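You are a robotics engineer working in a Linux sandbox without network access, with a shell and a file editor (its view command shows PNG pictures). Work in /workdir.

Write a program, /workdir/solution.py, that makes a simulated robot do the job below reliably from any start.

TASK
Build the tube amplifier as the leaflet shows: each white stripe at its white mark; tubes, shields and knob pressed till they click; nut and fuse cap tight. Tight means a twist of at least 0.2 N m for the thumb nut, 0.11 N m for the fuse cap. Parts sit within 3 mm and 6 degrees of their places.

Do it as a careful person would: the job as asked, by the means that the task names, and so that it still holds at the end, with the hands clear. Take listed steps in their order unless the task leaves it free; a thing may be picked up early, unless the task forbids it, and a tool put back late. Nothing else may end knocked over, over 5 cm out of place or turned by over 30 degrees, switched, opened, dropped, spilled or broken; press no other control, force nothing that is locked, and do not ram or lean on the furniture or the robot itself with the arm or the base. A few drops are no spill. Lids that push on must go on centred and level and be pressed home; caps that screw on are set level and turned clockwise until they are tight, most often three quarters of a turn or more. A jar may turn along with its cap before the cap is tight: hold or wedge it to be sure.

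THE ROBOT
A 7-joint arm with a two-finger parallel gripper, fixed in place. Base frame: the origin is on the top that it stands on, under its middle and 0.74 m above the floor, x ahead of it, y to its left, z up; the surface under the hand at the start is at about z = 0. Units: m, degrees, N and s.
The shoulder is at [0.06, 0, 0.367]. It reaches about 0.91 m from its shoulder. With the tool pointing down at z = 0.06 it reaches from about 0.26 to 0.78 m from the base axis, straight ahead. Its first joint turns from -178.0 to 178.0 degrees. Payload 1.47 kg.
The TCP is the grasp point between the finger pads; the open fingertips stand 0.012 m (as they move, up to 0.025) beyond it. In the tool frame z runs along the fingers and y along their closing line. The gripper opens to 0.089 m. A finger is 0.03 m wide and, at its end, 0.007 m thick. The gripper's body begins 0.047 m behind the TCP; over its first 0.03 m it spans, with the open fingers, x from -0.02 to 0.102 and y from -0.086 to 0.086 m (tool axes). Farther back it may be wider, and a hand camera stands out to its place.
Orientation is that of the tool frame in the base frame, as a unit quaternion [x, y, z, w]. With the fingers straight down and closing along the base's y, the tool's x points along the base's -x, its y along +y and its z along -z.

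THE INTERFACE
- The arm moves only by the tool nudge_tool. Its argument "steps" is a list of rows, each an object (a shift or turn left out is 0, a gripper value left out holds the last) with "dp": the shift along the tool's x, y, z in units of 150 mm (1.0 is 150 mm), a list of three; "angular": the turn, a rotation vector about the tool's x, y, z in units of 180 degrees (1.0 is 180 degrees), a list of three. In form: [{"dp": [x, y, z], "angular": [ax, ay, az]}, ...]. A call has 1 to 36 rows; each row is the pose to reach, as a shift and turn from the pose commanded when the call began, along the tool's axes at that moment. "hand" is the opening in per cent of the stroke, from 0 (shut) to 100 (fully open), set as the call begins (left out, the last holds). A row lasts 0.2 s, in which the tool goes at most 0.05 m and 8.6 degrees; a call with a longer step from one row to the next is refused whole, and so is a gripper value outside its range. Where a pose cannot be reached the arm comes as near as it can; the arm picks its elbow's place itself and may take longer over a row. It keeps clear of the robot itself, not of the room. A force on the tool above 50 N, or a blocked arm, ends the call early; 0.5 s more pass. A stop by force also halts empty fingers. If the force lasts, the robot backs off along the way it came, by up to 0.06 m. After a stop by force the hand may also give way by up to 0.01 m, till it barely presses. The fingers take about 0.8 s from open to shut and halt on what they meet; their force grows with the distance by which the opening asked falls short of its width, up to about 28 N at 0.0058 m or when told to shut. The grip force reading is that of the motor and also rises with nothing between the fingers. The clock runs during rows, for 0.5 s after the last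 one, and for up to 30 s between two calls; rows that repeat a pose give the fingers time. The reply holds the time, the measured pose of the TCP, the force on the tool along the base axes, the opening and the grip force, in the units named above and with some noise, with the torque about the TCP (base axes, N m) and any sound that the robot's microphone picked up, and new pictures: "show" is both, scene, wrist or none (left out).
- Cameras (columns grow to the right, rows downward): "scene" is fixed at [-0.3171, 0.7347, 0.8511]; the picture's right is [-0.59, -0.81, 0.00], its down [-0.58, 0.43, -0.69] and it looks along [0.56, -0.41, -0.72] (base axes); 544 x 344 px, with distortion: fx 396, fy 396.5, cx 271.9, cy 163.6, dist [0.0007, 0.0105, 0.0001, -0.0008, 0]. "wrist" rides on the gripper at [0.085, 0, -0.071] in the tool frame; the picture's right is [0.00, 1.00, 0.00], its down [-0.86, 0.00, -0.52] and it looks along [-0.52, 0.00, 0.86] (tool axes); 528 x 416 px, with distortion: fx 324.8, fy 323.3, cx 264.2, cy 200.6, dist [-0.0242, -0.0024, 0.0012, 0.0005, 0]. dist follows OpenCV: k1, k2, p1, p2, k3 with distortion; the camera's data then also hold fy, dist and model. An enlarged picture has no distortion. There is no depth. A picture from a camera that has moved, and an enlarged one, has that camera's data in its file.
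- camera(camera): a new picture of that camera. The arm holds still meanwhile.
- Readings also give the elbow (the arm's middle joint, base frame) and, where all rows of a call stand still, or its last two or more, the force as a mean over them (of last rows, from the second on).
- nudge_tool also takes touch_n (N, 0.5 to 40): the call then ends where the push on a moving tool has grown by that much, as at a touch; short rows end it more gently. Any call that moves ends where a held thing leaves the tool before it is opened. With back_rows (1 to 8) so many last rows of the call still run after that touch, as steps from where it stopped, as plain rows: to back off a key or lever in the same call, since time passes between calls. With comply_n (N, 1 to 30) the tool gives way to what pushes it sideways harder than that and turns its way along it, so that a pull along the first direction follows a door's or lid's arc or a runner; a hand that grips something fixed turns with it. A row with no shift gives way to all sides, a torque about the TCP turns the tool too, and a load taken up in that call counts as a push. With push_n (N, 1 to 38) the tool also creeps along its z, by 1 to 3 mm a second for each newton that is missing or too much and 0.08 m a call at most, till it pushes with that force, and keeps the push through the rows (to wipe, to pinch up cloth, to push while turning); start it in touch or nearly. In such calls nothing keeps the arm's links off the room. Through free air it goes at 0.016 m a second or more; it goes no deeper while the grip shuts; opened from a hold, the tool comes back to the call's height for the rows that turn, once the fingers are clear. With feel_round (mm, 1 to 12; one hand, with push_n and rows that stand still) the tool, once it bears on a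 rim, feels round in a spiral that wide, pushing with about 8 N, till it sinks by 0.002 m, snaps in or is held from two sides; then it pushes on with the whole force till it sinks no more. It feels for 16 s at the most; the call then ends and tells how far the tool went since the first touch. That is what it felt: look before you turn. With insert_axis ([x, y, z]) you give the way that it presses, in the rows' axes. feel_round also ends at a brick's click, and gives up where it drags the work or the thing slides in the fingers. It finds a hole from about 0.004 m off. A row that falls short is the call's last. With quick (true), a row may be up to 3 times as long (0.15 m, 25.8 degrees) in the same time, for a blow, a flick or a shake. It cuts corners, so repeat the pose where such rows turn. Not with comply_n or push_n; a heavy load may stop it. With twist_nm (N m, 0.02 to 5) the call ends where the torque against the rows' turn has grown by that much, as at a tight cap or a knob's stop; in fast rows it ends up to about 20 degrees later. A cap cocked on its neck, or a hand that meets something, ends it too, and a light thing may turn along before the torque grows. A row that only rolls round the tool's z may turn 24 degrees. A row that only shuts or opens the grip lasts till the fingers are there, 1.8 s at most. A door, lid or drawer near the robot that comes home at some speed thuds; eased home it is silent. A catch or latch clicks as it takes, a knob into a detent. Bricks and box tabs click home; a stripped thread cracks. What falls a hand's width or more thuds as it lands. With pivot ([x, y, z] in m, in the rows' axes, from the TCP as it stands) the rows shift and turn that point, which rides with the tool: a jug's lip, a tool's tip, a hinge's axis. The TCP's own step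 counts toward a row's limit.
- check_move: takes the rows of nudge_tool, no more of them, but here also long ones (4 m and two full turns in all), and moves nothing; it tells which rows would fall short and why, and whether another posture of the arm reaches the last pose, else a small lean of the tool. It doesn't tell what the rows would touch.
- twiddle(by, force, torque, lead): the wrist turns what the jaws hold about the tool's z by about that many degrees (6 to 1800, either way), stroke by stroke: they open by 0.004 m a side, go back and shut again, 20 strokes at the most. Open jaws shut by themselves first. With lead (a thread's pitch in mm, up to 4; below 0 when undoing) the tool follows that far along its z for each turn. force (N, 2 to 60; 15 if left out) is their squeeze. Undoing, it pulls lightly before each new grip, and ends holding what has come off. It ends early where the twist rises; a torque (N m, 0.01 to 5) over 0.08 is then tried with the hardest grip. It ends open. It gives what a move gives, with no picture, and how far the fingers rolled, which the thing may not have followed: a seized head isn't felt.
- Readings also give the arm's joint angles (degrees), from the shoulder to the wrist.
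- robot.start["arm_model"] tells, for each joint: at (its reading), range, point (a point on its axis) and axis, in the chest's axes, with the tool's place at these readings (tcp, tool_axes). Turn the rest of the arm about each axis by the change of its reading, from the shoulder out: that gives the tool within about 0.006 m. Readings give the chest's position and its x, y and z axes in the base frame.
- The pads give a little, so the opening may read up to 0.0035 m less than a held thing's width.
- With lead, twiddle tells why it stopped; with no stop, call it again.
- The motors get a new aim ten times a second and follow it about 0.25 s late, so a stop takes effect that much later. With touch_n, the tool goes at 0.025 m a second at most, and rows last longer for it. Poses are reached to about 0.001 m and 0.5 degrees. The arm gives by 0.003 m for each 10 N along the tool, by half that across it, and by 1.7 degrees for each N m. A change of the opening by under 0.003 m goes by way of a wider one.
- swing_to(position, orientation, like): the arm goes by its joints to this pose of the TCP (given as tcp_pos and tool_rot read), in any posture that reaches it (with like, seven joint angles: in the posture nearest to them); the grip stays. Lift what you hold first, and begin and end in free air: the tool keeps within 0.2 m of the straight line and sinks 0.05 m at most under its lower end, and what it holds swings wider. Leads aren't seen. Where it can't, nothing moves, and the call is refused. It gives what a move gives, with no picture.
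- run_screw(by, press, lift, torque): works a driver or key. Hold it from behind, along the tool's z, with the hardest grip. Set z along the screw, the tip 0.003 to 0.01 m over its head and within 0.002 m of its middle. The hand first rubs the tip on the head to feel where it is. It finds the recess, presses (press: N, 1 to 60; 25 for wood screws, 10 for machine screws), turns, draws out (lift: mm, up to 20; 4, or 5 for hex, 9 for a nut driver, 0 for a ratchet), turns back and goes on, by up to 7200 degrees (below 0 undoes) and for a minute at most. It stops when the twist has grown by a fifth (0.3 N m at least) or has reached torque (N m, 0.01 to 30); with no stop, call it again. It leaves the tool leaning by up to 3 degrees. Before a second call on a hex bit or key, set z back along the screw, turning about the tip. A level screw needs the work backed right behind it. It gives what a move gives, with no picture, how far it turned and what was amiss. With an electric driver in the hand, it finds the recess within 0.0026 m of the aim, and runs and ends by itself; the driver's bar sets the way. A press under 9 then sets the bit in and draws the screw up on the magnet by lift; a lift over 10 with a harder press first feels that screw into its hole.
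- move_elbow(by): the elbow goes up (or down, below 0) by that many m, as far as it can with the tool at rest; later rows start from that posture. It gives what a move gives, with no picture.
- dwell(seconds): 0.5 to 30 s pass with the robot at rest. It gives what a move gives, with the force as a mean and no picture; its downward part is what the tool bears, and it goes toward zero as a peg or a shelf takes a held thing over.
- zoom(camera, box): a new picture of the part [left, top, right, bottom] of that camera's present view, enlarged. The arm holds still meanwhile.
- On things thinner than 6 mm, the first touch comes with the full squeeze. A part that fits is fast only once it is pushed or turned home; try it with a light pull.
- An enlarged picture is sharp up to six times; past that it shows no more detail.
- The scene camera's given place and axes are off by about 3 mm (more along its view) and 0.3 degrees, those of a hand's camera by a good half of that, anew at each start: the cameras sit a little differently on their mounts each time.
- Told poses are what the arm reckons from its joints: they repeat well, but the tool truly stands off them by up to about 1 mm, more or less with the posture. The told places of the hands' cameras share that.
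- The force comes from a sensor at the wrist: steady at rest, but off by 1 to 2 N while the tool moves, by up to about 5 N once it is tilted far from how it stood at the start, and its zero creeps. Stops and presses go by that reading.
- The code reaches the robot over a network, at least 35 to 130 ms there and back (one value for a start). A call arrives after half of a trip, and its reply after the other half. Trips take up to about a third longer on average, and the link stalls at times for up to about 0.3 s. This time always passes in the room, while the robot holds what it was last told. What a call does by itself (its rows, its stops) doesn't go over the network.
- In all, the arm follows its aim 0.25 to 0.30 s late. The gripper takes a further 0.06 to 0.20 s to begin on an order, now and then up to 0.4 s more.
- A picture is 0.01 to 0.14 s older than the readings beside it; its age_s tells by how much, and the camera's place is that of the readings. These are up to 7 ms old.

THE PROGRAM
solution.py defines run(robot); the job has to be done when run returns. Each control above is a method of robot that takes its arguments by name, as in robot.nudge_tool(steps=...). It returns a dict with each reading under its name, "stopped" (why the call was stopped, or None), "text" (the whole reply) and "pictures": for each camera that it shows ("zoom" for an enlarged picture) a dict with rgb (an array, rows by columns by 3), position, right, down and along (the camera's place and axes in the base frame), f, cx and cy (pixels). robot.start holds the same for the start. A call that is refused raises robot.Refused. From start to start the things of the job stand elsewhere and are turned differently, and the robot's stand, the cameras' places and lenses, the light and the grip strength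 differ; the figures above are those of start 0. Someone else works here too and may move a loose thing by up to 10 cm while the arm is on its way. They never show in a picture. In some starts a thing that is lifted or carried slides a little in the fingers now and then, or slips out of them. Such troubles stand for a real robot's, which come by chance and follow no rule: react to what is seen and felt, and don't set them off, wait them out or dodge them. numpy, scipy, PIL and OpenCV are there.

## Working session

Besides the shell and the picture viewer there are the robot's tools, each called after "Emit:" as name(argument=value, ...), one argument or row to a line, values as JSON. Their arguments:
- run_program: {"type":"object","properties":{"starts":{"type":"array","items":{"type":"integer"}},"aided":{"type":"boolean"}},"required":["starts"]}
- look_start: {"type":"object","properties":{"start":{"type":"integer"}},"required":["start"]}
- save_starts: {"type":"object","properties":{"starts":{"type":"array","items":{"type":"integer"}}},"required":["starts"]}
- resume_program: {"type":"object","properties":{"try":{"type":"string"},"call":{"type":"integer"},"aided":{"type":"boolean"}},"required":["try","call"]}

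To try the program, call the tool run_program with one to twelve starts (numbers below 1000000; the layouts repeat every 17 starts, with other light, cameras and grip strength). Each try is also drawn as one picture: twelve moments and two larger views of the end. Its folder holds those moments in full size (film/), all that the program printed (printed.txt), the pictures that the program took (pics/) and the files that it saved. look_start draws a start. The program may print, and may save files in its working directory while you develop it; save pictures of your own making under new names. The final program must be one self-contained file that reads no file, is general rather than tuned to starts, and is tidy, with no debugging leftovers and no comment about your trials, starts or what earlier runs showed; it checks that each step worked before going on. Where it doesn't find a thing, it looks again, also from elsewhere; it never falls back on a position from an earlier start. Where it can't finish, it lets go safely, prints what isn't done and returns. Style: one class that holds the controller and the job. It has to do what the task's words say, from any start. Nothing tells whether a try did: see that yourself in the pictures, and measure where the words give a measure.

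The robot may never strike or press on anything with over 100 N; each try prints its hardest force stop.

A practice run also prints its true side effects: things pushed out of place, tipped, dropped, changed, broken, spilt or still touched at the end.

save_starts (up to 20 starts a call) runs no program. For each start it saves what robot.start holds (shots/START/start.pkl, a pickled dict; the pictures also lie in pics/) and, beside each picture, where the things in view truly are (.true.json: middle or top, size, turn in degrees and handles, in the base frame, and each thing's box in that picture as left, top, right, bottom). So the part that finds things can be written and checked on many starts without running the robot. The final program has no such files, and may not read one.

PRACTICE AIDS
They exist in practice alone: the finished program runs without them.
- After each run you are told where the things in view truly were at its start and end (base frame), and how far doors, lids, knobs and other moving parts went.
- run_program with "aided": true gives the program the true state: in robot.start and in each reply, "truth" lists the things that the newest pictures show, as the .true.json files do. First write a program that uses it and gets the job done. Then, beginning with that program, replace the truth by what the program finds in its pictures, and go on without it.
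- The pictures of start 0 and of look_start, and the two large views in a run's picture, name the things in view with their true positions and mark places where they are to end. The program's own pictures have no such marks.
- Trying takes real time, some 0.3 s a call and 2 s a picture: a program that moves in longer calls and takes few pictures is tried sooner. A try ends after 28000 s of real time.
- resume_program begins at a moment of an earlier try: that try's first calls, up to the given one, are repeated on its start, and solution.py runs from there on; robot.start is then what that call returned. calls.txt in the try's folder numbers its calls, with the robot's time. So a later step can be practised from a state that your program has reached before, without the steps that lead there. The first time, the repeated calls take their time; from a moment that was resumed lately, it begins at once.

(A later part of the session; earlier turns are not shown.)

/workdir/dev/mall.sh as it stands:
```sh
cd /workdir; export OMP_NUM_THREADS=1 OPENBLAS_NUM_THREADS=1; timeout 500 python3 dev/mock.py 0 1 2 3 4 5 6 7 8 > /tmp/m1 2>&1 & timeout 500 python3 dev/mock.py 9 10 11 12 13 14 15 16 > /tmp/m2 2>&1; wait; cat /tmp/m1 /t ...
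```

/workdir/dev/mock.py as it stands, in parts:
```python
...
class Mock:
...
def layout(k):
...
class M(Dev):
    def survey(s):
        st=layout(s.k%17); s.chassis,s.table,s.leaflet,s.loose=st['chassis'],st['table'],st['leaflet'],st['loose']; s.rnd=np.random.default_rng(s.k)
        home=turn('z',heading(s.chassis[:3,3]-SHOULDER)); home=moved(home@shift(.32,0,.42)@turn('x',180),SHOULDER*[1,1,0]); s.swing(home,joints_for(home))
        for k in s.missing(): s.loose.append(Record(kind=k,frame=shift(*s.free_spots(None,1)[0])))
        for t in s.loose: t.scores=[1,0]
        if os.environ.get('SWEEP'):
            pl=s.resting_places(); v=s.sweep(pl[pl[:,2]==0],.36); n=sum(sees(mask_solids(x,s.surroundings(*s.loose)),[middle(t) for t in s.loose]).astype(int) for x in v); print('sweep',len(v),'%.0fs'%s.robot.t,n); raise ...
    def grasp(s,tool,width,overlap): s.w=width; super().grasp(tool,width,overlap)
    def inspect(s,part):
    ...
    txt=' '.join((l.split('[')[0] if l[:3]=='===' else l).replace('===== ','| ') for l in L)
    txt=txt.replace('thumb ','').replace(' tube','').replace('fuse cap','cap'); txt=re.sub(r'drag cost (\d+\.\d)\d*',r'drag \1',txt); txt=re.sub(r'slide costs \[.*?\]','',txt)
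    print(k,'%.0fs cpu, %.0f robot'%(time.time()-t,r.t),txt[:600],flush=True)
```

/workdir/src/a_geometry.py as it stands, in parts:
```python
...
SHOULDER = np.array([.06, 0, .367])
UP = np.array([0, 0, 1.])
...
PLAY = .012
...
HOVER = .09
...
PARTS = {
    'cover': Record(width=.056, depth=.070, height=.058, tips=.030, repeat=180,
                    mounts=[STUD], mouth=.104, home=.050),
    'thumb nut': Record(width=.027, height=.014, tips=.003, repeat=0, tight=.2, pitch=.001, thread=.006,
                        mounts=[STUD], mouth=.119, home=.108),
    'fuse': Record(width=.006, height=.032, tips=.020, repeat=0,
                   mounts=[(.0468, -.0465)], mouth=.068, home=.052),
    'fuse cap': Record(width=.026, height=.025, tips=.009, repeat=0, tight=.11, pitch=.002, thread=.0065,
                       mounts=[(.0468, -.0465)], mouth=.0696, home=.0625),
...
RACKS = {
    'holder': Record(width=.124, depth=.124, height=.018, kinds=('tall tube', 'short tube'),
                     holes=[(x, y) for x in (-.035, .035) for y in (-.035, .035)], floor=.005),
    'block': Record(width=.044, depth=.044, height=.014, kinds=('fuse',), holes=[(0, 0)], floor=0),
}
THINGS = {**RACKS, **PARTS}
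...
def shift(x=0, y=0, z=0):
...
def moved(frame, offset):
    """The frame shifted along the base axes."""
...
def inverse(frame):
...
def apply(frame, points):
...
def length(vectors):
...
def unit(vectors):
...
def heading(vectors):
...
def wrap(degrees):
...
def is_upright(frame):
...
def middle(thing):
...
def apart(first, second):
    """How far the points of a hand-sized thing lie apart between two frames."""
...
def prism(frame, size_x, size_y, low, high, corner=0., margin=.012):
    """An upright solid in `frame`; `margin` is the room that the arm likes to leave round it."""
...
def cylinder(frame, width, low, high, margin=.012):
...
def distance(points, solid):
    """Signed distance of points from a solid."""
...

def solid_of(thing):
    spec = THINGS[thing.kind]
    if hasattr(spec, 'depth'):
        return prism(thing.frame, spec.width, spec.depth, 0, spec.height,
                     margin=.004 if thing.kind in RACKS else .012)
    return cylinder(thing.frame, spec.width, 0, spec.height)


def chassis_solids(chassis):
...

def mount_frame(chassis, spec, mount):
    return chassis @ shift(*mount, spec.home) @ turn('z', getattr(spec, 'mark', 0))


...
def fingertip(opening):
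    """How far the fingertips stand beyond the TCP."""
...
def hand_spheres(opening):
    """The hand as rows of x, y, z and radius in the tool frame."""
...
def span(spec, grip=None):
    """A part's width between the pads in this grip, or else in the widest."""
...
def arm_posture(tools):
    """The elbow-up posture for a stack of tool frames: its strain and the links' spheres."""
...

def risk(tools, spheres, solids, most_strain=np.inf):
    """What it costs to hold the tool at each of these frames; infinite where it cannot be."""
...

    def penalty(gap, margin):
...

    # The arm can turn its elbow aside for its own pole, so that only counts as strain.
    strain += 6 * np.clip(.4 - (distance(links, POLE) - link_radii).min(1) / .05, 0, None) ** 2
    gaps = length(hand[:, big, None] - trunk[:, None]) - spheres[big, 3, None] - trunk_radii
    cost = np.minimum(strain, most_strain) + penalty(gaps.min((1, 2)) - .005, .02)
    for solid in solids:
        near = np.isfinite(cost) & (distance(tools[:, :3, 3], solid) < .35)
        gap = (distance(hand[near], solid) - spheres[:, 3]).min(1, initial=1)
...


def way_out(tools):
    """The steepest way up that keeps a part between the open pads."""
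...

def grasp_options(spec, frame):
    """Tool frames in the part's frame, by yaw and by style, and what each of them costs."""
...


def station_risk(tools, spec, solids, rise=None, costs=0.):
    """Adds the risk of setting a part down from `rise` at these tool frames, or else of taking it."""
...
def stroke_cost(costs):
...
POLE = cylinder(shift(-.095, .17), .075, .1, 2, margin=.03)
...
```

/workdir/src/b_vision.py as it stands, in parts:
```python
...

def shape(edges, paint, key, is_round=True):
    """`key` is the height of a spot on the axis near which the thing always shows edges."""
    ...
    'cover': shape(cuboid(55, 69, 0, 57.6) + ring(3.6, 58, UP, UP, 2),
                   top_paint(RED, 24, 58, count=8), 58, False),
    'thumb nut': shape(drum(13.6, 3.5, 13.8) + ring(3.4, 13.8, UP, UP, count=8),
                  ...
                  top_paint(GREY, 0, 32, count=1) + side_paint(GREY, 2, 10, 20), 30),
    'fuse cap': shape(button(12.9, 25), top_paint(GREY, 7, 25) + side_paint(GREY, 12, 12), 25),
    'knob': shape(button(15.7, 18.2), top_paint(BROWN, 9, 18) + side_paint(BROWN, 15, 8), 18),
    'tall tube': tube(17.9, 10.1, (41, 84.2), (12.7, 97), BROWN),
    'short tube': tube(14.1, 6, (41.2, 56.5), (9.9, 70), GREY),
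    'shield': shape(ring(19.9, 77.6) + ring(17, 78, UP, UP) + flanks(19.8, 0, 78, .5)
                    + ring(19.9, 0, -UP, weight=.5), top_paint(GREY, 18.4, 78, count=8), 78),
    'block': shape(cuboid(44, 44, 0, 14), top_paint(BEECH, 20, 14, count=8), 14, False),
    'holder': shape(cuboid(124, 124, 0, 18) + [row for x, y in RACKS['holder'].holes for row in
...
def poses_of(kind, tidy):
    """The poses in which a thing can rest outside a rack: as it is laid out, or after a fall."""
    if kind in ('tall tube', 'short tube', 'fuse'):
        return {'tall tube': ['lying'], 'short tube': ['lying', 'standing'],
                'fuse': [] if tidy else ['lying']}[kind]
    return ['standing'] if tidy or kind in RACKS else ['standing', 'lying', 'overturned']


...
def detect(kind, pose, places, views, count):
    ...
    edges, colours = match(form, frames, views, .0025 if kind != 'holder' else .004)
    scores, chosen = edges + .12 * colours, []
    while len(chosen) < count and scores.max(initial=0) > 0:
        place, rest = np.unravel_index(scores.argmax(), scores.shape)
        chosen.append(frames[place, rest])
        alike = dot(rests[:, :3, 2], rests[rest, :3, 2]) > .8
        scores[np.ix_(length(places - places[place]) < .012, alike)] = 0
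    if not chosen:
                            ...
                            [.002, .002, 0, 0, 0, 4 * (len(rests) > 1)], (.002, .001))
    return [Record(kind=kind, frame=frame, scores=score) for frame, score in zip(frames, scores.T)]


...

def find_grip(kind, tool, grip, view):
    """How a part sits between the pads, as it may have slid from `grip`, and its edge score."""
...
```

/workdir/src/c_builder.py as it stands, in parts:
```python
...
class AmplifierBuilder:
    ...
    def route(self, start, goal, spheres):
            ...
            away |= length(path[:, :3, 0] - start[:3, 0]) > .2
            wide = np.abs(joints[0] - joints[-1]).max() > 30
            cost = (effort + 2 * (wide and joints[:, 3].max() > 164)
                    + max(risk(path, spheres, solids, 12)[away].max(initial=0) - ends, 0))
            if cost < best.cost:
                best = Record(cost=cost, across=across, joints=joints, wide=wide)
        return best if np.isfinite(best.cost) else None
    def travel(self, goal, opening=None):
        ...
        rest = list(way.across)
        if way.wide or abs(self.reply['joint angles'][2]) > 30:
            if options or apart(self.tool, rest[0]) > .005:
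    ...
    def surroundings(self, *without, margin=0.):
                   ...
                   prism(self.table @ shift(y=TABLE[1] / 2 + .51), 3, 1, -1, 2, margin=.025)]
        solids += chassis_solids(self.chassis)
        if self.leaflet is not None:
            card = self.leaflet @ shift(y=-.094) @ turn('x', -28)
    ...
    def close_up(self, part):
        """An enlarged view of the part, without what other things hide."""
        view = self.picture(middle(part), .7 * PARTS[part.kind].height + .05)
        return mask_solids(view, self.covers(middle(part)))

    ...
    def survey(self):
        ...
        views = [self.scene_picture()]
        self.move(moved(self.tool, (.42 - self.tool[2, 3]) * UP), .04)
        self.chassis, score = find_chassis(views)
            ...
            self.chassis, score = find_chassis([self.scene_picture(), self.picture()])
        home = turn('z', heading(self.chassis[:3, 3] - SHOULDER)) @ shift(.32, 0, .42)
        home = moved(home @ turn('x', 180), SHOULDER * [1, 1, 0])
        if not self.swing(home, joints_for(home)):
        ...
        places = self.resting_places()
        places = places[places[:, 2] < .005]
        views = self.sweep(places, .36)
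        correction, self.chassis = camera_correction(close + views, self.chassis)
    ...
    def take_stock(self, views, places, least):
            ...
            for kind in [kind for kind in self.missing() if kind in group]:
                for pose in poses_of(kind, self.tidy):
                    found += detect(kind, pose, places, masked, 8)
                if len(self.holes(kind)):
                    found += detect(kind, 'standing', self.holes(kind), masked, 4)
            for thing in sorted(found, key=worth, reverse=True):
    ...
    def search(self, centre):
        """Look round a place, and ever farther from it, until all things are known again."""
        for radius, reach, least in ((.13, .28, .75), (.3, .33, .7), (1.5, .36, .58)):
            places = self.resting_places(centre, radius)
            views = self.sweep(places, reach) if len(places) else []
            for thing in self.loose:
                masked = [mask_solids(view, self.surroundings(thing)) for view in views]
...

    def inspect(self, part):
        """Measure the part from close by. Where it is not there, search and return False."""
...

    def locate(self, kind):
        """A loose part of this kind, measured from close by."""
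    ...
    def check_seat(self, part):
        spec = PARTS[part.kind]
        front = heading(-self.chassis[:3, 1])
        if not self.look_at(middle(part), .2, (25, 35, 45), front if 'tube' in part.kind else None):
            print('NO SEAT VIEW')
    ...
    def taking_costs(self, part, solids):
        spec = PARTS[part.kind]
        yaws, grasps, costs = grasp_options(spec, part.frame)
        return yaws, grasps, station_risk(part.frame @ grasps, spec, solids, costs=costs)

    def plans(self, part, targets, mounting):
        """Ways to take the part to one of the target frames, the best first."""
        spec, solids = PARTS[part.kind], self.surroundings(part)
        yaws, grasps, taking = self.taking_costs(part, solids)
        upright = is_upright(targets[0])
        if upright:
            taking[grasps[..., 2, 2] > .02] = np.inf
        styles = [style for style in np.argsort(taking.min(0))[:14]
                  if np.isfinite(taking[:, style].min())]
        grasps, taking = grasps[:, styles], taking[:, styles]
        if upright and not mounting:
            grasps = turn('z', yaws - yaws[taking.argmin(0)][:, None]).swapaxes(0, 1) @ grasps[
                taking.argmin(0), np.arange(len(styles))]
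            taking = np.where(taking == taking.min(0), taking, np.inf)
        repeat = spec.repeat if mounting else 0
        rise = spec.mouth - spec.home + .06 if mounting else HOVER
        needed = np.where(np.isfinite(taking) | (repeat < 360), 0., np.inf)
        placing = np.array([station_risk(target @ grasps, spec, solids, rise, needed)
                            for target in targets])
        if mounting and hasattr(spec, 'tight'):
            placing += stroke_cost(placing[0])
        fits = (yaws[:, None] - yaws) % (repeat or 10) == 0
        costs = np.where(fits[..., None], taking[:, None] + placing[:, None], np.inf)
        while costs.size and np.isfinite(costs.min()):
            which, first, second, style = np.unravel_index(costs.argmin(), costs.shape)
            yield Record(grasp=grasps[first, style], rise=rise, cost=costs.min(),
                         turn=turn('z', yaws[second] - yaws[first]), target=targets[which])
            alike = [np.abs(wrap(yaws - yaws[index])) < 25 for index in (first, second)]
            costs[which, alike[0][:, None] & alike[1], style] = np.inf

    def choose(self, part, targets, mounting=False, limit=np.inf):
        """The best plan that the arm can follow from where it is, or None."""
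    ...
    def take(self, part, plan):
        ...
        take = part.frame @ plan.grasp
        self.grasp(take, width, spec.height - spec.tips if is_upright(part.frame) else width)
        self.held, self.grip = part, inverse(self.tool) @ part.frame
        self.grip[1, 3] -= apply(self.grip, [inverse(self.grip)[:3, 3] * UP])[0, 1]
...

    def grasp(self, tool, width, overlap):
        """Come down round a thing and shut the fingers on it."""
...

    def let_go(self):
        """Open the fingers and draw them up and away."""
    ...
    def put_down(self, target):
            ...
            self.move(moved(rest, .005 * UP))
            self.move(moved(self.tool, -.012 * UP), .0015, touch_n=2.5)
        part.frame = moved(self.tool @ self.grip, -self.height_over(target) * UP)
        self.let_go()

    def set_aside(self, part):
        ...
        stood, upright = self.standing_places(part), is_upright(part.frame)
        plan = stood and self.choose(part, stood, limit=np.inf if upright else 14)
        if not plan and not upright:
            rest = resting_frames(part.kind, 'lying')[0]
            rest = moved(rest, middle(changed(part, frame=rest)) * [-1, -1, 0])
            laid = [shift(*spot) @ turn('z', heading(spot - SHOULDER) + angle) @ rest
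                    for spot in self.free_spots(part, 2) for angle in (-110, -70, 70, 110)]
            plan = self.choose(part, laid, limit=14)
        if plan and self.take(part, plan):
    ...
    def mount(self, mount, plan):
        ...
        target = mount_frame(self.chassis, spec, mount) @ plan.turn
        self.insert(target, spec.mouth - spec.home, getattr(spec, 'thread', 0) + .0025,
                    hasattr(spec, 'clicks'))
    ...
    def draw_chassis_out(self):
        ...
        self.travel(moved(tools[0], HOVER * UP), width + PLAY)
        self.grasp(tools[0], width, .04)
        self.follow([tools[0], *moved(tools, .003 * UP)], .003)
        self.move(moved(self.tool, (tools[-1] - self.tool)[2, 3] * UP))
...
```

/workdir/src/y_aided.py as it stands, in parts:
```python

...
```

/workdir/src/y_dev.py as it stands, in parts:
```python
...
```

```bash
cd /workdir; cat > dev/w31.py <<'E'
import sys; sys.path[:0]=['/workdir','/workdir/dev']
from mock import *
for k in range(17):
    st=layout(k); m=np.array([middle(t) for t in st['loose']]); h=heading(m-SHOULDER); r=length((m-SHOULDER)[:,:2]); c=st['chassis']
    l=apply(inverse(st['table']),m)
    print(k,'chassis h%.0f r%.2f yaw%.0f'%(heading(c[:3,3]-SHOULDER),length((c[:3,3]-SHOULDER)[:2]),heading(c[:3,0])),'things h %.0f..%.0f r %.2f..%.2f'%(h.min(),h.max(),r.min(),r.max()),'table x %.2f..%.2f y %.2f..%.2f'%(l[:,0].min(),l[:,0].max(),l[:,1].min(),l[:,1].max()), 'base',apply(inverse(st['table']),[SHOULDER])[0][:2].round(2))
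E
python3 dev/w31.py; grep -h "^seat\|^height fuse " runs/022_start9[37]/log.txt | cut -c1-120
```

```text
0 chassis h47 r0.25 yaw-87 things h -47..83 r 0.21..0.75 table x -0.42..0.45 y -0.13..0.19 base [ 0.21 -0.2 ]
1 chassis h-3 r0.27 yaw-139 things h -104..42 r 0.18..0.68 table x -0.43..0.38 y -0.19..0.20 base [ 0.17 -0.22]
2 chassis h-33 r0.20 yaw-130 things h -103..31 r 0.27..0.56 table x -0.43..0.38 y -0.15..0.14 base [ 0.08 -0.22]
3 chassis h-28 r0.23 yaw-142 things h -87..38 r 0.26..0.58 table x -0.44..0.33 y -0.19..0.22 base [ 0.07 -0.22]
4 chassis h24 r0.21 yaw-97 things h -56..74 r 0.23..0.55 table x -0.41..0.39 y -0.09..0.19 base [ 0.11 -0.19]
5 chassis h-20 r0.28 yaw-126 things h -86..40 r 0.16..0.70 table x -0.45..0.39 y -0.20..0.15 base [ 0.16 -0.24]
6 chassis h-16 r0.24 yaw-144 things h -101..31 r 0.18..0.65 table x -0.35..0.42 y -0.10..0.20 base [ 0.18 -0.23]
7 chassis h16 r0.22 yaw-90 things h -66..88 r 0.27..0.48 table x -0.42..0.41 y -0.19..0.15 base [ 0.06 -0.22]
8 chassis h-9 r0.23 yaw-130 things h -78..30 r 0.26..0.65 table x -0.40..0.37 y -0.10..0.23 base [ 0.17 -0.23]
9 chassis h-33 r0.21 yaw-130 things h -123..31 r 0.22..0.55 table x -0.40..0.33 y -0.19..0.23 base [ 0.06 -0.24]
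10 chassis h-98 r0.24 yaw172 things h -149..-16 r 0.28..0.59 table x -0.41..0.33 y -0.15..0.22 base [-0.   -0.27]
11 chassis h46 r0.26 yaw-94 things h -41..87 r 0.23..0.66 table x -0.45..0.39 y -0.17..0.20 base [ 0.21 -0.2 ]
12 chassis h-8 r0.29 yaw-125 things h -84..39 r 0.22..0.71 table x -0.41..0.39 y -0.15..0.29 base [ 0.17 -0.18]
13 chassis h-15 r0.22 yaw-126 things h -104..26 r 0.28..0.59 table x -0.45..0.41 y -0.08..0.20 base [ 0.11 -0.22]
14 chassis h-22 r0.28 yaw-135 things h -89..40 r 0.13..0.60 table x -0.45..0.40 y -0.21..0.20 base [ 0.12 -0.22]
15 chassis h30 r0.27 yaw-23 things h -34..107 r 0.26..0.53 table x -0.43..0.41 y -0.15..0.18 base [-0.05 -0.22]
16 chassis h62 r0.33 yaw-89 things h -36..88 r 0.16..0.70 table x -0.37..0.44 y -0.13..0.14 base [ 0.27 -0.16]
seat cover [0.4129 0.8333] 0.7 
seat thumb nut [0.6207 0.7143] 0.1 
height fuse 2.6 False [-0.7498  0.2586]
height fuse -2.5 False [0.2763 0.5808]
seat fuse [0.1382 0.1064] -2.1 
height fuse cap 6.7 False [-0.4309  0.8653]
seat fuse cap [0.4565 0.8333] -0.7 
seat knob [0.4722 0.6261] 0.2 (np.float64(5.36971829621001), np.float64(1.3723700526525948))
seat tall tube [0.3824 0.5396] 0.3 (np.float64(-1.6586502778864087), np.float64(0.7289118494587493))
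seat tall tube [0.3047 0.6651] -0.2 (np.float64(0.7076800800312526), np.float64(1.255887286647024))
seat short tube [0.2509 0.8271] -0.7 (np.float64(1.5160308391510284), np.float64(1.149708561839418))
seat short tube [0.2915 0.7849] 2.0 (np.float64(0.027829719513192686), np.float64(1.1946754654454206))
seat shield [0.5115 0.8333] -1.2 
seat shield [0.5155 0.8333] 0.3 
seat cover [0.5479 0.8274] 0.1 
seat thumb nut [0.5971 0.7143] -0.4 
height fuse -1.9 False [-0.0415  0.0391]
seat fuse [0.1338 0.7532] 8.2 
height fuse cap 5.6 False [ 0.0344 -0.1438]
seat fuse cap [0.3973 0.8051] -0.2 
seat knob [0.5487 0.5179] -0.0 (np.float64(1.7559472836953773), np.float64(1.073155477279323))
seat tall tube [0.306  0.6907] -0.1 (np.float64(-0.38313599189007164), np.float64(1.2947622984673661))
seat tall tube [0.3387 0.7249] -0.0 (np.float64(2.178939869800246), np.float64(1.3390541181055815))
seat short tube [0.2917 0.8333] -0.7 (np.float64(2.3831217062222265), np.float64(0.9368899616355314))
seat short tube [0.2748 0.8333] 0.7 (np.float64(2.059144065006535), np.float64(1.0701512295780902))
seat shield [0.4338 0.8333] -1.7 
seat shield [0.5053 0.8333] 0.9 
```

```bash
cd /workdir; cat dev/mont.py | head -30; python3 dev/drops.py cover x; ls /tmp/*.png | head
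```

```text
import cv2,glob,sys,numpy as np,os
GAM=float(os.environ.get("G",1))
def mont(fs,out='/workdir/pics/a.png',cols=3,scale=1.0,labels=None):
    ims=[cv2.imread(f) if isinstance(f,str) else np.ascontiguousarray(f) for f in fs]
    H=max(i.shape[0] for i in ims);W=max(i.shape[1] for i in ims)
    o=[]
    for k,(f,i) in enumerate(zip(fs,ims)):
        i=cv2.copyMakeBorder(i,0,H-i.shape[0],0,W-i.shape[1],0)
        if GAM!=1: i=(255*(i/255.)**GAM).astype(np.uint8)
        if scale!=1: i=cv2.resize(i,None,fx=scale,fy=scale,interpolation=cv2.INTER_AREA)
        t=labels[k] if labels else (os.path.basename(f)[:-4] if isinstance(f,str) else '')
        cv2.putText(i,str(t),(3,14),0,0.45,(0,255,255),1); o.append(i)
    while len(o)%cols:o.append(o[0]*0)
    cv2.imwrite(out,np.vstack([np.hstack(o[i:i+cols]) for i in range(0,len(o),cols)]))
if __name__=='__main__':
    run=glob.glob('/workdir/runs/%s*'%sys.argv[1])[0]
    ids=[]
    for t in sys.argv[2].split(','):
        if '-' in t: a,b=t.split('-'); ids+=range(int(a),int(b)+1)
        else: ids.append(int(t))
    fs=[f for i in ids for f in sorted(glob.glob(run+'/pics/%03d_*.png'%i))]
    mont(fs,cols=int(sys.argv[3]) if len(sys.argv)>3 else 3,scale=float(sys.argv[4]) if len(sys.argv)>4 else 1)ls: cannot access '/tmp/*.png': No such file or directory
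```

View /workdir/pics/a.png

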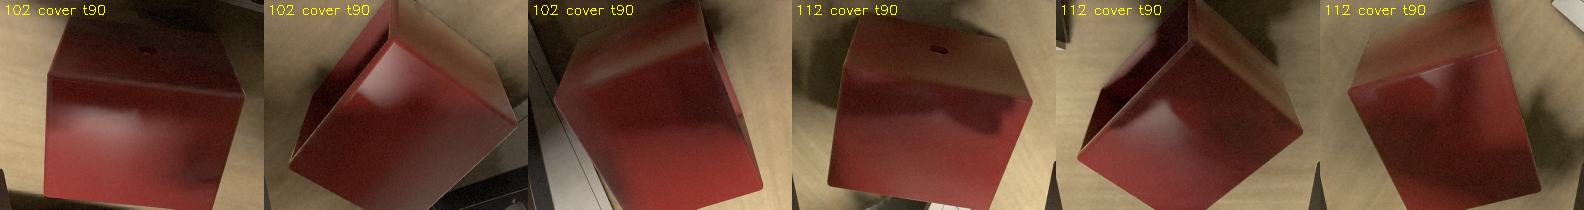

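```bash
cd /workdir; cp -r src /tmp/src_before; python3 - <<'E'
import re
def sub(path, old, new, count=1):
    s=open(path).read(); assert s.count(old)>=1, (path, old[:60]); assert count!=1 or s.count(old)==1,(old[:60],s.count(old)); open(path,'w').write(s.replace(old,new))
A,B,C='src/a_geometry.py','src/b_vision.py','src/c_builder.py'
# ---- pole
sub(A,'''    # The arm can turn its elbow aside for its own pole, so that only counts as strain.
    strain += 6 * np.clip(.4 - (distance(links, POLE) - link_radii).min(1) / .05, 0, None) ** 2
    gaps = length(hand[:, big, None] - trunk[:, None]) - spheres[big, 3, None] - trunk_radii
    cost = np.minimum(strain, most_strain) + penalty(gaps.min((1, 2)) - .005, .02)
''','''    gaps = length(hand[:, big, None] - trunk[:, None]) - spheres[big, 3, None] - trunk_radii
    cost = np.minimum(strain, most_strain) + penalty(gaps.min((1, 2)) - .005, .02)
    cost += 12 * np.maximum(1 - pole_gap(links, link_radii) / .04, 0) ** 2
''')
sub(A,'''def risk(tools,''','''def pole_gap(links, radii):
    return (distance(links, POLE) - radii).min(-1)


def risk(tools,''')
# ---- deck solids
sub(A,'''def mount_frame(''','''def mount_solids(chassis):
    """The sockets and the fuse holder."""
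    sockets = PARTS['tall tube'].mounts + PARTS['short tube'].mounts
    return [cylinder(chassis @ shift(*mount), .034 if mount in sockets else .017, 0, .063, .002)
            for mount in sockets + PARTS['fuse'].mounts]


def mount_frame(''')
sub(C,'''        solids += chassis_solids(self.chassis)
''','''        solids += chassis_solids(self.chassis) + mount_solids(self.chassis)
''')
# ---- grasps
s=open(A).read(); i=s.index('def grasp_options'); j=s.index('def station_risk')
s=s[:i]+'''def grasp_options(spec, frame, floor=0.):
    """Tool frames in the part's frame, by yaw and by style, and what each of them costs."""
    yaws = np.arange(0, 360, 90 if hasattr(spec, 'depth') else 10)
    clearance = .003 if is_upright(frame) or spec.height > .04 else .0016
    if is_upright(frame):
        tilts = np.array([0, 8, -8, 16, -16, 25, -25, 35, -35, 45, -45, 55, -55])
        angles = np.radians(np.abs(tilts))
        heights, bites = spec.tips + .012 * np.cos(angles) + .015 * np.sin(angles), .012
        costs = (tilts / 16) ** 2
    else:
        slants = np.array([45, 55, 65, 78, 90, 105, 125, 135])
        tilts, shares, bites = map(np.ravel, np.meshgrid(
            np.r_[slants, -slants], np.linspace(0, 1, 5), (.012, .007, .004)))
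        heights = .32 * spec.height + shares * max(.36 * spec.height, .18 * spec.height + .012)
        costs = (np.minimum(np.abs(tilts), 90) / 70) ** 2 + 1 - shares + 250 * (.012 - bites)
    tip = fingertip(spec.width)
    grasps = (turn('z', yaws)[:, None] @ shift(z=heights) @ turn('x', 180) @ turn('y', tilts)
              @ shift(z=bites - tip))
    tools, hand = frame @ grasps, hand_spheres(spec.width + PLAY)
    tips = np.vstack([hand, hand_spheres(spec.width)])
    lowest = apply(tools, tips[tips[:, 2] > .01, :3])[..., 2].min(-1)
    lift = np.maximum(floor + clearance - lowest, 0) / way_out(tools)[..., 2].clip(.5)
    grasps = inverse(frame) @ moved(tools, lift[..., None] * way_out(tools))
    axis = apply(inverse(grasps), np.linspace(.25, 1, 61)[:, None] * spec.height * UP)
    covered = .75 * spec.height * ((np.abs(axis[..., 0]) < .015) & (axis[..., 2] < tip)).mean(-1)
    body = hand[hand[:, 3] > 0]
    room = distance(apply(grasps, body[:, :3]), solid_for(spec, np.eye(4))) - body[:, 3]
    good = (room.min(-1) > .003) & (covered > .0025)
    good &= (tools[..., 2, 2] < -.55) & (np.abs(tools[..., 2, 1]) < .55)
    costs = costs + 12 * tools[..., 2, 1] ** 2 + 5 * np.maximum(1 - covered / .008, 0)
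    return yaws, grasps, np.where(good, costs, np.inf)


'''+s[j:]
open(A,'w').write(s)
sub(A,'''def solid_of(thing):
    spec = THINGS[thing.kind]
    if hasattr(spec, 'depth'):
        return prism(thing.frame, spec.width, spec.depth, 0, spec.height,
                     margin=.004 if thing.kind in RACKS else .012)
    return cylinder(thing.frame, spec.width, 0, spec.height)
''','''def solid_for(spec, frame):
    if hasattr(spec, 'depth'):
        return prism(frame, spec.width, spec.depth, 0, spec.height,
                     margin=.004 if hasattr(spec, 'holes') else .012)
    return cylinder(frame, spec.width, 0, spec.height)


def solid_of(thing):
    return solid_for(THINGS[thing.kind], thing.frame)
''')
sub(A,"""    'fuse': Record(width=.006, height=.032, tips=.020, repeat=0,
""","""    'fuse': Record(width=.006, height=.032, tips=.020, repeat=0, slack=.009,
""")
sub(A,"tight=.2, pitch=.001, thread=.006,","tight=.2, pitch=.001, slack=.0085,")
sub(A,"tight=.11, pitch=.002, thread=.0065,","tight=.11, pitch=.002, slack=.009,")
sub(C,"getattr(spec, 'thread', 0) + .0025,","getattr(spec, 'slack', .0025),")
# ---- vision
sub(B,'''                   top_paint(RED, 24, 58, count=8), 58, False),''','''                   top_paint(RED, 24, 58, count=8) + top_paint(RED, 20, 0, face=-UP)
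                   + wall_paint(RED, [(28, 0), (-28, 0), (0, 35), (0, -35)], 20, 40), 58, False),''')
sub(B,'''top_paint(GREY, 7, 25) + side_paint(GREY, 12, 12), 25),''','''top_paint(GREY, 7, 25) + side_paint(GREY, 12, 12)
                      + top_paint(GREY, 11, 0, face=-UP), 25),''')
sub(B,'''top_paint(BROWN, 9, 18) + side_paint(BROWN, 15, 8), 18),''','''top_paint(BROWN, 9, 18) + side_paint(BROWN, 15, 8)
                  + top_paint(BROWN, 11, 0, face=-UP), 18),''')
sub(B,'''weight=.5), top_paint(GREY, 18.4, 78, count=8), 78),''','''weight=.5), top_paint(GREY, 18.4, 78, count=8)
                    + wall_paint(GREY, [(19.5, 0)], 8, 16, 24, 72), 78),''')
sub(B,'''def shape(edges,''','''def wall_paint(colour, spots, *heights):
    """Paint on glossy walls, which show their own colour only when the thing lies on its side."""
    return [[*spot, z, *unit(np.array(spot)), -.9, *colour] for spot in spots for z in heights]


def shape(edges,''')
sub(B,'''    if kind in ('tall tube', 'short tube', 'fuse'):
        return {'tall tube': ['lying'], 'short tube': ['lying', 'standing'],
                'fuse': [] if tidy else ['lying']}[kind]
    return ['standing'] if tidy or kind in RACKS else ['standing', 'lying', 'overturned']
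''','''    if tidy or kind in RACKS:
        return {'tall tube': ['lying'], 'short tube': ['standing', 'lying'],
                'fuse': []}.get(kind, ['standing'])
    return ['standing', 'lying'] + ([] if 'tube' in kind or kind == 'fuse' else ['overturned'])
''')
sub(B,'''    scores, chosen = edges + .12 * colours, []
''','''    scores, chosen, floors = edges + .12 * colours, [], []
''')
sub(B,'''        chosen.append(frames[place, rest])
''','''        chosen.append(frames[place, rest])
        floors.append(places[place, 2])
''')
sub(B,'''    return [Record(kind=kind, frame=frame, scores=score) for frame, score in zip(frames, scores.T)]
''','''    return [Record(kind=kind, frame=frame, floor=floor, scores=score, fallen=False)
            for frame, floor, score in zip(frames, floors, scores.T)]
''')
sub(B,'''def find_grip(''','''def find_pose(part, views):
    """How a fallen part rests close to where it was seen. Its marks tell its top from its foot."""
    def worth(thing):
        if part.kind not in MARKS:
            return thing.scores[0]
        rolls = turn('z', np.arange(0, 120 if part.kind == 'shield' else 1, 4.))
        marks = match(MARKS[part.kind], thing.frame @ rolls, views, .0005)[0].max()
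        hidden = thing.frame[2, 2] * (-1 if part.kind == 'cover' else 1) > .7
        return thing.scores[0] + (marks if part.kind == 'fuse' else marks - .25 * (not hidden))

    height = PARTS[part.kind].height
    ticks = np.arange(-.6 * height - .014, .6 * height + .015, .003)
    places = [(*(middle(part)[:2] + (x, y)), part.floor) for x in ticks for y in ticks]
    frames = [thing.frame for pose in poses_of(part.kind, False)
              for thing in detect(part.kind, pose, np.array(places), views, 3)]
    if part.kind in MARKS:
        frames += [frame @ shift(z=height) @ turn('x', 180) for frame in frames
                   if part.kind != 'fuse' or not is_upright(frame)]
    return max((settle(changed(part, frame=frame), views) for frame in [part.frame, *frames]
                if part.fallen), key=worth)


def find_grip(''')
sub(B,'''for frame in [part.frame, *frames]
                if part.fallen), key=worth)''','''for frame in frames or [part.frame]), key=worth)''')
# ---- builder
sub(C,'''        view = self.picture(middle(part), .7 * PARTS[part.kind].height + .05)
''','''        spec = PARTS[part.kind]
        view = self.picture(middle(part), .7 * np.hypot(spec.height, span(spec)) + .045)
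''')
sub(C,'''.32, 0, .42)
        home''','''.36, 0, .4)
        home''')
sub(C,'''self.move(moved(self.tool, (.42 - self.tool[2, 3]) * UP), .04)''','''self.move(moved(self.tool, (.4 - self.tool[2, 3]) * UP), .04)''')
sub(C,'''        places = places[places[:, 2] < .005]
''','''        robot = apply(inverse(self.table), [SHOULDER])[0]
        ahead = apply(inverse(self.table), places)[:, 1] > robot[1] - .08
        places = places[ahead & (places[:, 2] < .005)]
''')
sub(C,'''            wide = np.abs(joints[0] - joints[-1]).max() > 30
''','''            wide = np.abs(joints[0] - joints[-1]).max() > 30
            clear = pole_gap(*arm_posture(across)[1]).min() > .015
''')
sub(C,"joints=joints, wide=wide)","joints=joints, wide=wide, clear=clear)")
sub(C,"        if way.wide or abs(self.reply['joint angles'][2]) > 30:","        if way.clear and (way.wide or abs(self.reply['joint angles'][2]) > 30):")
sub(C,'''                for pose in poses_of(kind, self.tidy):
                    found += detect(kind, pose, places, masked, 8)
''','''                for pose in poses_of(kind, self.tidy):
                    found += [changed(thing, fallen=not self.tidy)
                              for thing in detect(kind, pose, places, masked, 8)]
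''')
sub(C,'''        for radius, reach, least in ((.13, .28, .75), (.3, .33, .7), (1.5, .36, .58)):
            places = self.resting_places(centre, radius)
''','''        for radius, reach, least in ((.13, .28, .75), (.3, .33, .7), (1.5, .36, .58)):
            self.tidy &= radius < 1
            places = self.resting_places(centre, radius)
''')
s=open(C).read(); i=s.index('    def inspect(self'); j=s.index('    def locate(self')
s=s[:i]+'''    def measure(self, part):
        """Find the part's frame from several sides. Returns whether it is there."""
        views, side = [], None
        for _ in range(5):
            low = 'tube' in part.kind and is_upright(part.frame)
            if self.look_at(middle(part), *((.22, (35, 45)) if low else (.19, (22, 32))), side):
                views.append(self.close_up(part))
            side = heading(self.tool[:3, 0]) + (120 if part.fallen else 130)
            if len(views) < (3 if part.fallen else 2):
                continue
            fit = find_pose(part, views) if part.fallen else settle(part, views)
            print('inspect', part.kind, fit.scores, round(likeness(fit), 2), (fit.frame - part.frame)[:3, 3] * 1000, fit.frame[:3, 2].round(2))
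            if likeness(fit) < .5:
                return False
            part.frame = fit.frame
            if not (hasattr(PARTS[part.kind], 'mark') and is_upright(part.frame)):
                return True
            yaw, contrast = find_stripe(part, views)
            print('stripe', round(yaw + heading(part.frame[:3, 0]), 1), round(contrast, 2))
            if contrast > .45:
                part.frame = part.frame @ turn('z', yaw)
                return True
        return False

    def doubt(self, part):
        """The part is not where it seemed to be."""
        self.forget(part)
        self.mistaken.append(part)

    def inspect(self, part):
        """Measure the part from close by. Where it is not there, search and return False."""
        if self.measure(part):
            return True
        self.doubt(part)
        self.search(middle(part))
        return False

'''+s[j:]
i=s.index('    def plans(self'); j=s.index('    def choose(self')
s=s[:i]+'''    def plans(self, part, targets, mounting):
        """Ways to take the part to one of the target frames, the best first."""
        spec, solids = PARTS[part.kind], self.surroundings(part)
        yaws, grasps, taking = self.taking_costs(part, solids)
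        if is_upright(targets[0]):
            taking[grasps[..., 2, 2] > .02] = np.inf
        first = taking.argmin(0)
        grasps = turn('z', yaws[:, None] - yaws[first]) @ grasps[first, np.arange(len(first))]
        if abs(part.frame[2, 2]) < .7 or not mounting and is_upright(targets[0]):
            taking = np.where(yaws[:, None] == yaws[first], taking, np.inf)
        rise = spec.mouth - spec.home + .06 if mounting else HOVER
        rough = station_risk(targets[0] @ grasps[::len(yaws) // 12 or 1], spec, solids, rise,
                             taking.min(0))
        styles = np.argsort(np.minimum(rough.min(0), taking.min(0) + 50))[:14]
        grasps, taking = grasps[:, styles], taking[:, styles]
        repeat = spec.repeat if mounting else 0
        needed = np.where(np.isfinite(taking if repeat == 360 else taking.min(0)), 0., np.inf)
        placing = np.array([station_risk(target @ grasps, spec, solids, rise, needed)
                            for target in targets])
        if mounting and hasattr(spec, 'tight'):
            placing += stroke_cost(placing[0])
        fits = (yaws[:, None] - yaws) % (repeat or 10) == 0
        costs = np.where(fits[..., None], taking[:, None] + placing[:, None], np.inf)
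        while np.isfinite(costs.min()):
            which, first, second, style = np.unravel_index(costs.argmin(), costs.shape)
            yield Record(grasp=grasps[first, style], rise=rise, cost=costs.min(),
                         turn=turn('z', yaws[second] - yaws[first]), target=targets[which])
            alike = [np.abs(wrap(yaws - yaws[index])) < 25 for index in (first, second)]
            costs[which, alike[0][:, None] & alike[1], style] = np.inf

'''+s[j:]
open(C,'w').write(s)
sub(C,"grasp_options(spec, part.frame)","grasp_options(spec, part.frame, part.floor)")
sub(C,'''        self.grasp(take, width, spec.height - spec.tips if is_upright(part.frame) else width)
''','''        overlap = spec.height - spec.tips if is_upright(part.frame) else max(width, spec.height / 2)
        if not self.grasp(take, width, overlap, part.kind == 'fuse' and not is_upright(part.frame)):
            self.doubt(part)
            raise RuntimeError('the fingers did not close on it')
''')
s=open(C).read(); i=s.index('    def grasp(self'); j=s.index('    def let_go(self')
s=s[:i]+'''    def grasp(self, tool, width, overlap, flat=False):
        """Come down round a thing and shut the fingers. Returns whether they hold it.

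        A flat thing is taken with the fingertips just over what it lies on.
        """
        self.require_reach(tool)
        self.move(tool @ shift(z=-overlap - .015))
        if self.move(tool, .005, touch_n=5) and apart(self.tool, tool) > .003:
            raise RuntimeError('the fingers met something')
        if flat:
            self.move(moved(self.tool, -.004 * UP), .001, touch_n=3)
            self.move(moved(self.tool, .0006 * UP))
        self.fingers(0)
        if max(width - .0055, .002) < self.reply['opening'] < width + .003:
            return True
        self.fingers(width + PLAY)
        self.move(tool @ shift(z=-HOVER), .02)
        return False

'''+s[j:]
open(C,'w').write(s)
sub(C,'''        self.grasp(tools[0], width, .04)
''','''        if not self.grasp(tools[0], width, .04):
            raise RuntimeError('the fingers did not close on the transformer')
''')
sub(C,'''            self.move(moved(self.tool, -.012 * UP), .0015, touch_n=2.5)
        part.frame = moved(self.tool @ self.grip, -self.height_over(target) * UP)
''','''            self.move(moved(self.tool, -.016 * UP), .0015, touch_n=2.5)
        part.frame = moved(self.tool @ self.grip, -self.height_over(target) * UP)
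        part.floor = RACKS[rack.kind].floor if rack else 0.
''')
sub(C,'''            rest = moved(rest, middle(changed(part, frame=rest)) * [-1, -1, 0])
''','''            rest = moved(rest, middle(changed(part, frame=rest)) * [-1, -1, 0] + .005 * part.fallen * UP)
''')
sub(C,"plan = self.choose(part, laid, limit=14)","plan = self.choose(part, laid, limit=np.inf if part.frame[2, 2] < -.7 else 14)")
sub(C,"plan = stood and self.choose(part, stood, limit=np.inf if upright else 14)","plan = stood and self.choose(part, stood, limit=np.inf if upright else 14 + 8 * part.fallen)")
sub('dev/mock.py',"for t in s.loose: t.scores=[1,0]","for t in s.loose: t.scores=[1,0]; t.fallen=False; t.floor=t.frame[2,3] if is_upright(t.frame) else 0.")
sub('dev/mock.py',"def grasp(s,tool,width,overlap): s.w=width; super().grasp(tool,width,overlap)","def grasp(s,tool,width,*a): s.w=width; return super().grasp(tool,width,*a)")
sub('dev/mock.py',"shift(.32,0,.42)","shift(.36,0,.4)")
E
dev/mk.sh y_aided.py y_dev.py; bash dev/mall.sh
```

```text
1852 /workdir/solution.py
0 20s cpu, 430 robot | cover 1.8/16 | nut 8.8/16 | fuse 2.3/16 | cap 5.8/16 | knob 8.4/25 | tall 0.1/0 | tall stand tall 1.0/55 | tall 0.0/0 | short 0.9/8 | short 0.0/0 | shield 1.4/8 | shield 2.1/16 All done. 
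1 22s cpu, 425 robot | cover 0.6/8 | nut 6.1/8 | fuse 2.6/25 | cap 4.2/16 | knob 4.4/16 | tall stand tall 0.6/45 | tall 0.0/0 | tall stand tall 0.6/45 | tall 0.0/0 | short 0.5/8 | short 0.0/0 | shield 1.0/8 | shield 1.0/8 All done. 
2 25s cpu, 485 robot drag 1.1 | cover 0.3/8 | nut 5.0/8 | fuse 1.9/16 | cap 5.8/16 | knob 2.4/8 | tall stand tall 2.0/65 | tall 0.3/8 | tall stand tall 1.1/65 | tall 0.3/8 | short 2.9/25 | short 3.7/25 | shield 4.1/25 | shield 2.5/16 All done. 
3 21s cpu, 445 robot drag 1.3 | cover 0.3/8 | nut 5.4/0 | fuse 2.5/25 | cap 6.7/16 | knob 2.8/16 | tall 0.3/8 | tall stand tall 1.0/55 | tall 0.0/0 | short 2.1/16 | short 0.6/8 | shield 3.4/16 | shield 1.2/8 All done. 
4 20s cpu, 421 robot drag 2.5 | cover 1.1/16 | nut 5.7/8 | fuse 2.5/16 | cap 6.4/16 | knob 3.0/16 | tall 0.3/8 | tall 0.0/0 | short 2.1/16 | short 0.6/8 | shield 2.4/16 | shield 1.2/8 All done. 
5 26s cpu, 478 robot | cover 0.0/0 | nut 7.9/16 | fuse 3.3/25 | cap 3.2/16 | knob 1.4/8 | tall stand tall None lay tall None stand shield 0.1/0 | tall stand tall 4.7/90 | tall 0.0/0 | tall stand tall 3.4/65 | tall 0.0/0 | short 0.4/8 | short 0.2/0 | shield 1.1/8 | shield 0.6/0 All done. 
6 21s cpu, 449 robot drag 1.4 | cover 0.3/8 | nut 5.1/8 | fuse 2.5/25 | cap 4.3/16 | knob 2.6/16 | tall 0.0/0 | tall stand tall 2.2/65 | tall 0.0/0 | short 1.2/16 | short 0.3/8 | shield 1.4/8 | shield 0.6/0 All done. 
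7 20s cpu, 450 robot drag 1.1 | cover 0.3/8 | nut 4.9/8 | fuse 2.2/16 | cap 6.0/16 | knob 5.6/25 | tall 0.3/8 | tall stand tall 2.4/65 | tall 0.0/0 | short 2.3/16 | short 1.2/8 | shield 2.6/16 | shield 1.8/8 All done. 
8 25s cpu, 475 robot | cover 1.1/16 | nut 6.9/16 | fuse 2.8/25 | cap 7.4/25 | knob 9.4/25 | tall stand tall 1.1/65 | tall 0.3/8 | tall stand tall 1.4/55 | tall 0.0/0 | short 2.3/16 | short stand short 0.9/45 | short 0.4/8 | shield 2.5/16 | shield 1.0/8 All done. 
9 28s cpu, 537 robot stand nut 0.0/0 drag 0.9 | cover 0.3/8 | nut 5.0/0 | fuse 2.1/16 | cap 6.0/16 | knob None stand knob 0.8/8 | knob 2.3/16 | tall 0.3/8 | tall stand tall None lay tall 1.7/105 | tall stand tall 0.9/45 | tall 0.3/0 | short 2.5/25 | short 1.3/16 | shield 4.1/25 | shield 2.3/16 All done. 
10 22s cpu, 446 robot | cover 0.2/0 | nut 4.7/0 | fuse 1.6/16 | cap 4.6/16 | knob 2.1/8 | tall 0.3/8 | tall stand tall 3.8/90 | tall 0.1/0 | short 1.6/16 | short stand short 2.1/65 | short 1.1/16 | shield 2.8/16 | shield 4.1/25 All done. 
11 24s cpu, 421 robot | cover 1.2/8 | nut 6.3/8 | fuse 1.8/16 | cap 5.3/16 | knob 15.7/25 | tall 0.0/0 | tall stand tall 1.5/65 | tall 0.0/0 | short 0.7/8 | short 0.0/0 | shield 1.1/8 | shield 0.3/0 All done. 
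12 24s cpu, 455 robot | cover 0.3/8 | nut 5.5/8 | fuse 1.0/16 | cap 3.5/16 | knob 2.0/16 | tall stand tall 2.5/65 | tall 0.0/0 | tall stand tall 1.6/45 | tall 0.0/0 | short 0.3/8 | short 0.0/0 | shield 0.9/8 | shield 0.9/8 All done. 
13 26s cpu, 540 robot stand cap 0.0/0 drag 1.2 | cover 0.3/8 | nut 4.9/0 | fuse 1.8/16 | cap 5.1/16 | knob 2.2/16 | tall stand tall 2.3/78 | tall 0.2/0 | tall stand tall 8.5/45 | tall 0.0/0 | short 1.9/16 | short stand short 1.6/78 | short 0.8/8 | shield 2.3/16 | shield 1.4/8 All done. 
14 22s cpu, 423 robot | cover 0.0/0 | nut 5.9/8 | fuse None 19.9/45 | cap 3.3/16 | knob 1.9/16 | tall 0.0/0 | tall stand tall 2.4/55 | tall 0.0/0 | short 0.3/8 | short 0.0/0 | shield 1.0/8 | shield 0.4/0 All done. 
15 23s cpu, 467 robot | cover 0.0/0 | nut 4.5/0 | fuse 0.3/8 | cap 1.5/8 | knob 0.2/0 | tall stand tall 1.7/65 | tall 0.4/8 | tall stand tall None lay tall 2.7/90 | tall stand tall 1.0/45 | tall 0.3/8 | short 1.0/16 | short 2.6/16 | shield 4.7/25 | shield 2.9/16 All done. 
16 34s cpu, 499 robot | cover 0.6/8 | nut 4.7/0 | fuse 2.8/25 | cap 6.9/16 | knob None stand knob 2.4/16 | knob 2.6/16 | tall stand tall None lay tall None stand shield 0.0/0 | tall stand tall 1.1/55 | tall 0.0/0 | tall stand tall 1.6/78 | tall 0.0/0 | short 0.0/0 | short 0.0/0 | shield 0.3/0 | shield 0.3/0 All done. 
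```

```bash
cd /workdir; cat > dev/mock2.py <<'E'
import sys; sys.path[:0]=['/workdir','/workdir/dev']
from mock import *
class M2(M):
    def survey(s):
        super().survey()
        for t in s.loose:
            if t.kind in PARTS and 'tube' not in t.kind:
                pose='lying' if t.kind in('fuse','shield') or (t.kind=='cover' and s.rnd.random()<.6) else 'overturned'
                R=resting_frames(t.kind,pose); s.forget(t)
                for i in range(200):
                    c=middle(t)*[1,1,0]+np.r_[s.rnd.normal(size=2)*.06,0]; pl=s.resting_places(c,.004)
                    if not len(pl): continue
                    f=shift(*pl[0])@R[s.rnd.integers(len(R))]; n=changed(t,frame=f,floor=pl[0,2],fallen=True)
                    pts=apply(f,np.outer([0,.5,1],PARTS[t.kind].height*UP))
                    if min(distance(pts,so).min() for so in s.surroundings())>min(PARTS[t.kind].width/2,PARTS[t.kind].height/2 if pose!='lying' else 1)*.9*(pose=='lying')-1e-4 and min(distance(middle(n)[None]+.01*UP,so)[0] for so in s.surroundings() if so.margin>.002)>span(PARTS[t.kind])/2+.005: break
                s.loose.append(n)
    def put_down(s,t):
        p=s.held; super().put_down(t)
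        if not is_upright(p.frame) and p.fallen: p.frame=moved(p.frame,-.005*UP)
        if p.kind=='cover': p.frame=moved(s.tool@s.grip,0*UP); p.frame=t if is_upright(t) else moved(t,((.028 if abs(t[2,0])>.7 else .035)-t[2,3])*UP)
for k in map(int,sys.argv[1:]):
    r=Mock(k%17); b=M2(r); b.k=k; r.b=b; t=time.time(); f=io.StringIO()
    with contextlib.redirect_stdout(f): b.build()
    L=[l for l in f.getvalue().split('\n') if not l.startswith(('[','height','stroke','stock','rack','twist','tight'))]
    txt=' '.join((l.split('[')[0] if l[:3]=='===' else l).replace('===== ','| ') for l in L)
    txt=txt.replace('thumb ','').replace(' tube','').replace('fuse cap','cap'); txt=re.sub(r'drag cost (\d+\.\d)\d*',r'drag \1',txt); txt=re.sub(r'slide costs \[.*?\]','',txt)
    txt=re.sub(r'\| (tall|short)[^|]*','',txt); txt=re.sub(r'(stand|lay) (nut|cap|knob|cover|shield)',r'\1',txt).replace('plan ','')
    print(k,'%.0fs'%(time.time()-t),re.sub(' +',' ',txt)[:500],flush=True)
E
export OMP_NUM_THREADS=1 OPENBLAS_NUM_THREADS=1; (timeout 550 python3 dev/mock2.py 0 1 2 3 4 > /tmp/m1 2>&1 & timeout 550 python3 dev/mock2.py 9 10 11 12 13 > /tmp/m2 2>&1; wait); cat /tmp/m1 /tmp/m2
```

```text
0 17s  | cover stand None lay 4.4/125 | cover stand None lay None cover: there is no way to take it SEARCH | cover stand None lay None cover: there is no way to take it SEARCH | cover stand None lay None cover: there is no way to take it SEARCH | cover stand None lay None cover: there is no way to take it SEARCH | cover stand None lay None cover: there is no way to take it SEARCH | cover stand None lay None cover: there is no way to take it Not done: cover, nut, fuse, cap, knob, tall, tall, short, sho
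1 37s  | cover stand 1.1/55 | cover 0.6/8 | nut stand None lay 7.0/125 | nut stand 9.1/65 | nut 5.8/8 | fuse None stand fuse None lay fuse 8.4/105 | fuse 4.9/90 | cap stand None lay 4.0/135 | cap stand 1.2/45 | cap 4.2/16 | knob stand None lay 3.5/125 | knob stand 1.5/55 | knob 4.5/16 | shield 3.9/55 | shield 3.9/78 All done. 
2 39s  drag 1.2 | cover stand 10.0/65 | cover 0.3/8 | nut stand None lay 6.6/125 | nut stand 2.1/78 | nut 5.1/0 | fuse 8.7/65 | cap stand None lay 4.3/135 | cap stand 1.1/45 | cap 6.5/16 | knob stand None lay 2.5/125 | knob stand 1.4/45 | knob 2.1/16 | shield None stand 3.2/65 | shield 4.8/25 | shield 3.6/78 All done. 
3 45s  stand None lay 6.2/125 stand fuse None lay fuse 5.0/65 drag 1.2 | cover stand 2.5/78 | cover 0.3/8 | nut stand 2.2/78 | nut 4.9/0 | fuse 4.8/90 | cap stand None lay 4.2/125 | cap stand 1.7/45 | cap 4.8/16 | knob stand None lay 3.0/125 | knob stand 3.1/78 | knob 2.2/16 | shield None stand 4.2/78 | shield 2.2/16 | shield 3.7/78 All done. 
4 29s  drag 2.5 | cover stand None lay 3.6/135 | cover stand None lay 6.1/90 | cover stand 0.9/45 | cover 0.3/8 | nut stand None lay 7.6/125 | nut stand None lay 7.9/90 | nut stand 3.3/65 | nut 6.1/8 | fuse None stand fuse None lay fuse 1.9/90 | fuse None stand fuse None lay fuse 1.9/90 | fuse None stand fuse None lay fuse 1.9/90 | fuse None stand fuse None lay fuse 1.9/90 | fuse None stand fuse None lay fuse 1.9/90 | fuse None stand fuse None lay fuse 1.9/90 | fuse None stand fuse None lay fuse 1.9/9
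9 11s  drag 0.9 | cover stand None lay None cover: there is no way to take it SEARCH | cover stand None lay None cover: there is no way to take it SEARCH | cover stand None lay None cover: there is no way to take it SEARCH | cover stand None lay None cover: there is no way to take it SEARCH | cover stand None lay None cover: there is no way to take it SEARCH | cover stand None lay None cover: there is no way to take it Not done: cover, nut, fuse, cap, knob, tall, tall, short, short, shield, shield 
10 22s  | cover stand None lay 2.6/135 | cover stand 0.9/45 | cover 0.2/0 | nut stand None lay 12.5/135 | nut stand 2.8/78 | nut 4.7/0 | fuse None stand fuse None lay fuse 1.9/90 | fuse None stand fuse None lay fuse 1.9/90 | fuse None stand fuse None lay fuse 1.9/90 | fuse None stand fuse None lay fuse None None fuse: there is no way to take it SEARCH | fuse None stand fuse None lay fuse None None fuse: there is no way to take it SEARCH | fuse None stand fuse None lay fuse None None fuse: there is no w
11 30s  | cover stand 1.2/45 | cover 1.1/16 | nut stand None lay 6.4/125 | nut stand None lay 13.2/90 | nut stand None lay 5.1/90 | nut stand 2.9/65 | nut 7.8/16 | fuse None lay fuse 12.3/90 | fuse None stand fuse None lay fuse None None fuse: there is no way to take it SEARCH | fuse None stand fuse None lay fuse None None fuse: there is no way to take it SEARCH | fuse None stand fuse None lay fuse None None fuse: there is no way to take it SEARCH | fuse None stand fuse None lay fuse None None fuse: th
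12 38s  | cover stand None lay 3.8/125 | cover stand 0.9/45 | cover 0.1/0 | nut stand None lay 8.9/135 | nut stand 2.2/78 | nut 4.6/0 | fuse 6.5/90 | cap stand None lay 4.3/135 | cap stand 1.1/45 | cap 3.5/16 | knob stand None lay 3.4/125 | knob stand 1.3/55 | knob 1.9/16 | shield 5.0/78 | shield 3.9/78 All done. 
13 24s  drag 1.3 | cover stand None lay 3.4/135 | cover stand 0.9/45 | cover 0.3/8 | nut stand None lay 5.9/125 | nut stand 2.7/78 | nut 5.4/0 | fuse None stand fuse None lay fuse None stand None lay 6.4/125 | fuse None stand fuse None lay fuse 4.6/105 | fuse None stand fuse None lay fuse 1.9/90 | fuse None stand fuse None lay fuse None None fuse: there is no way to take it SEARCH | fuse None stand fuse None lay fuse None None fuse: there is no way to take it SEARCH | fuse None stand fuse None lay fuse
```

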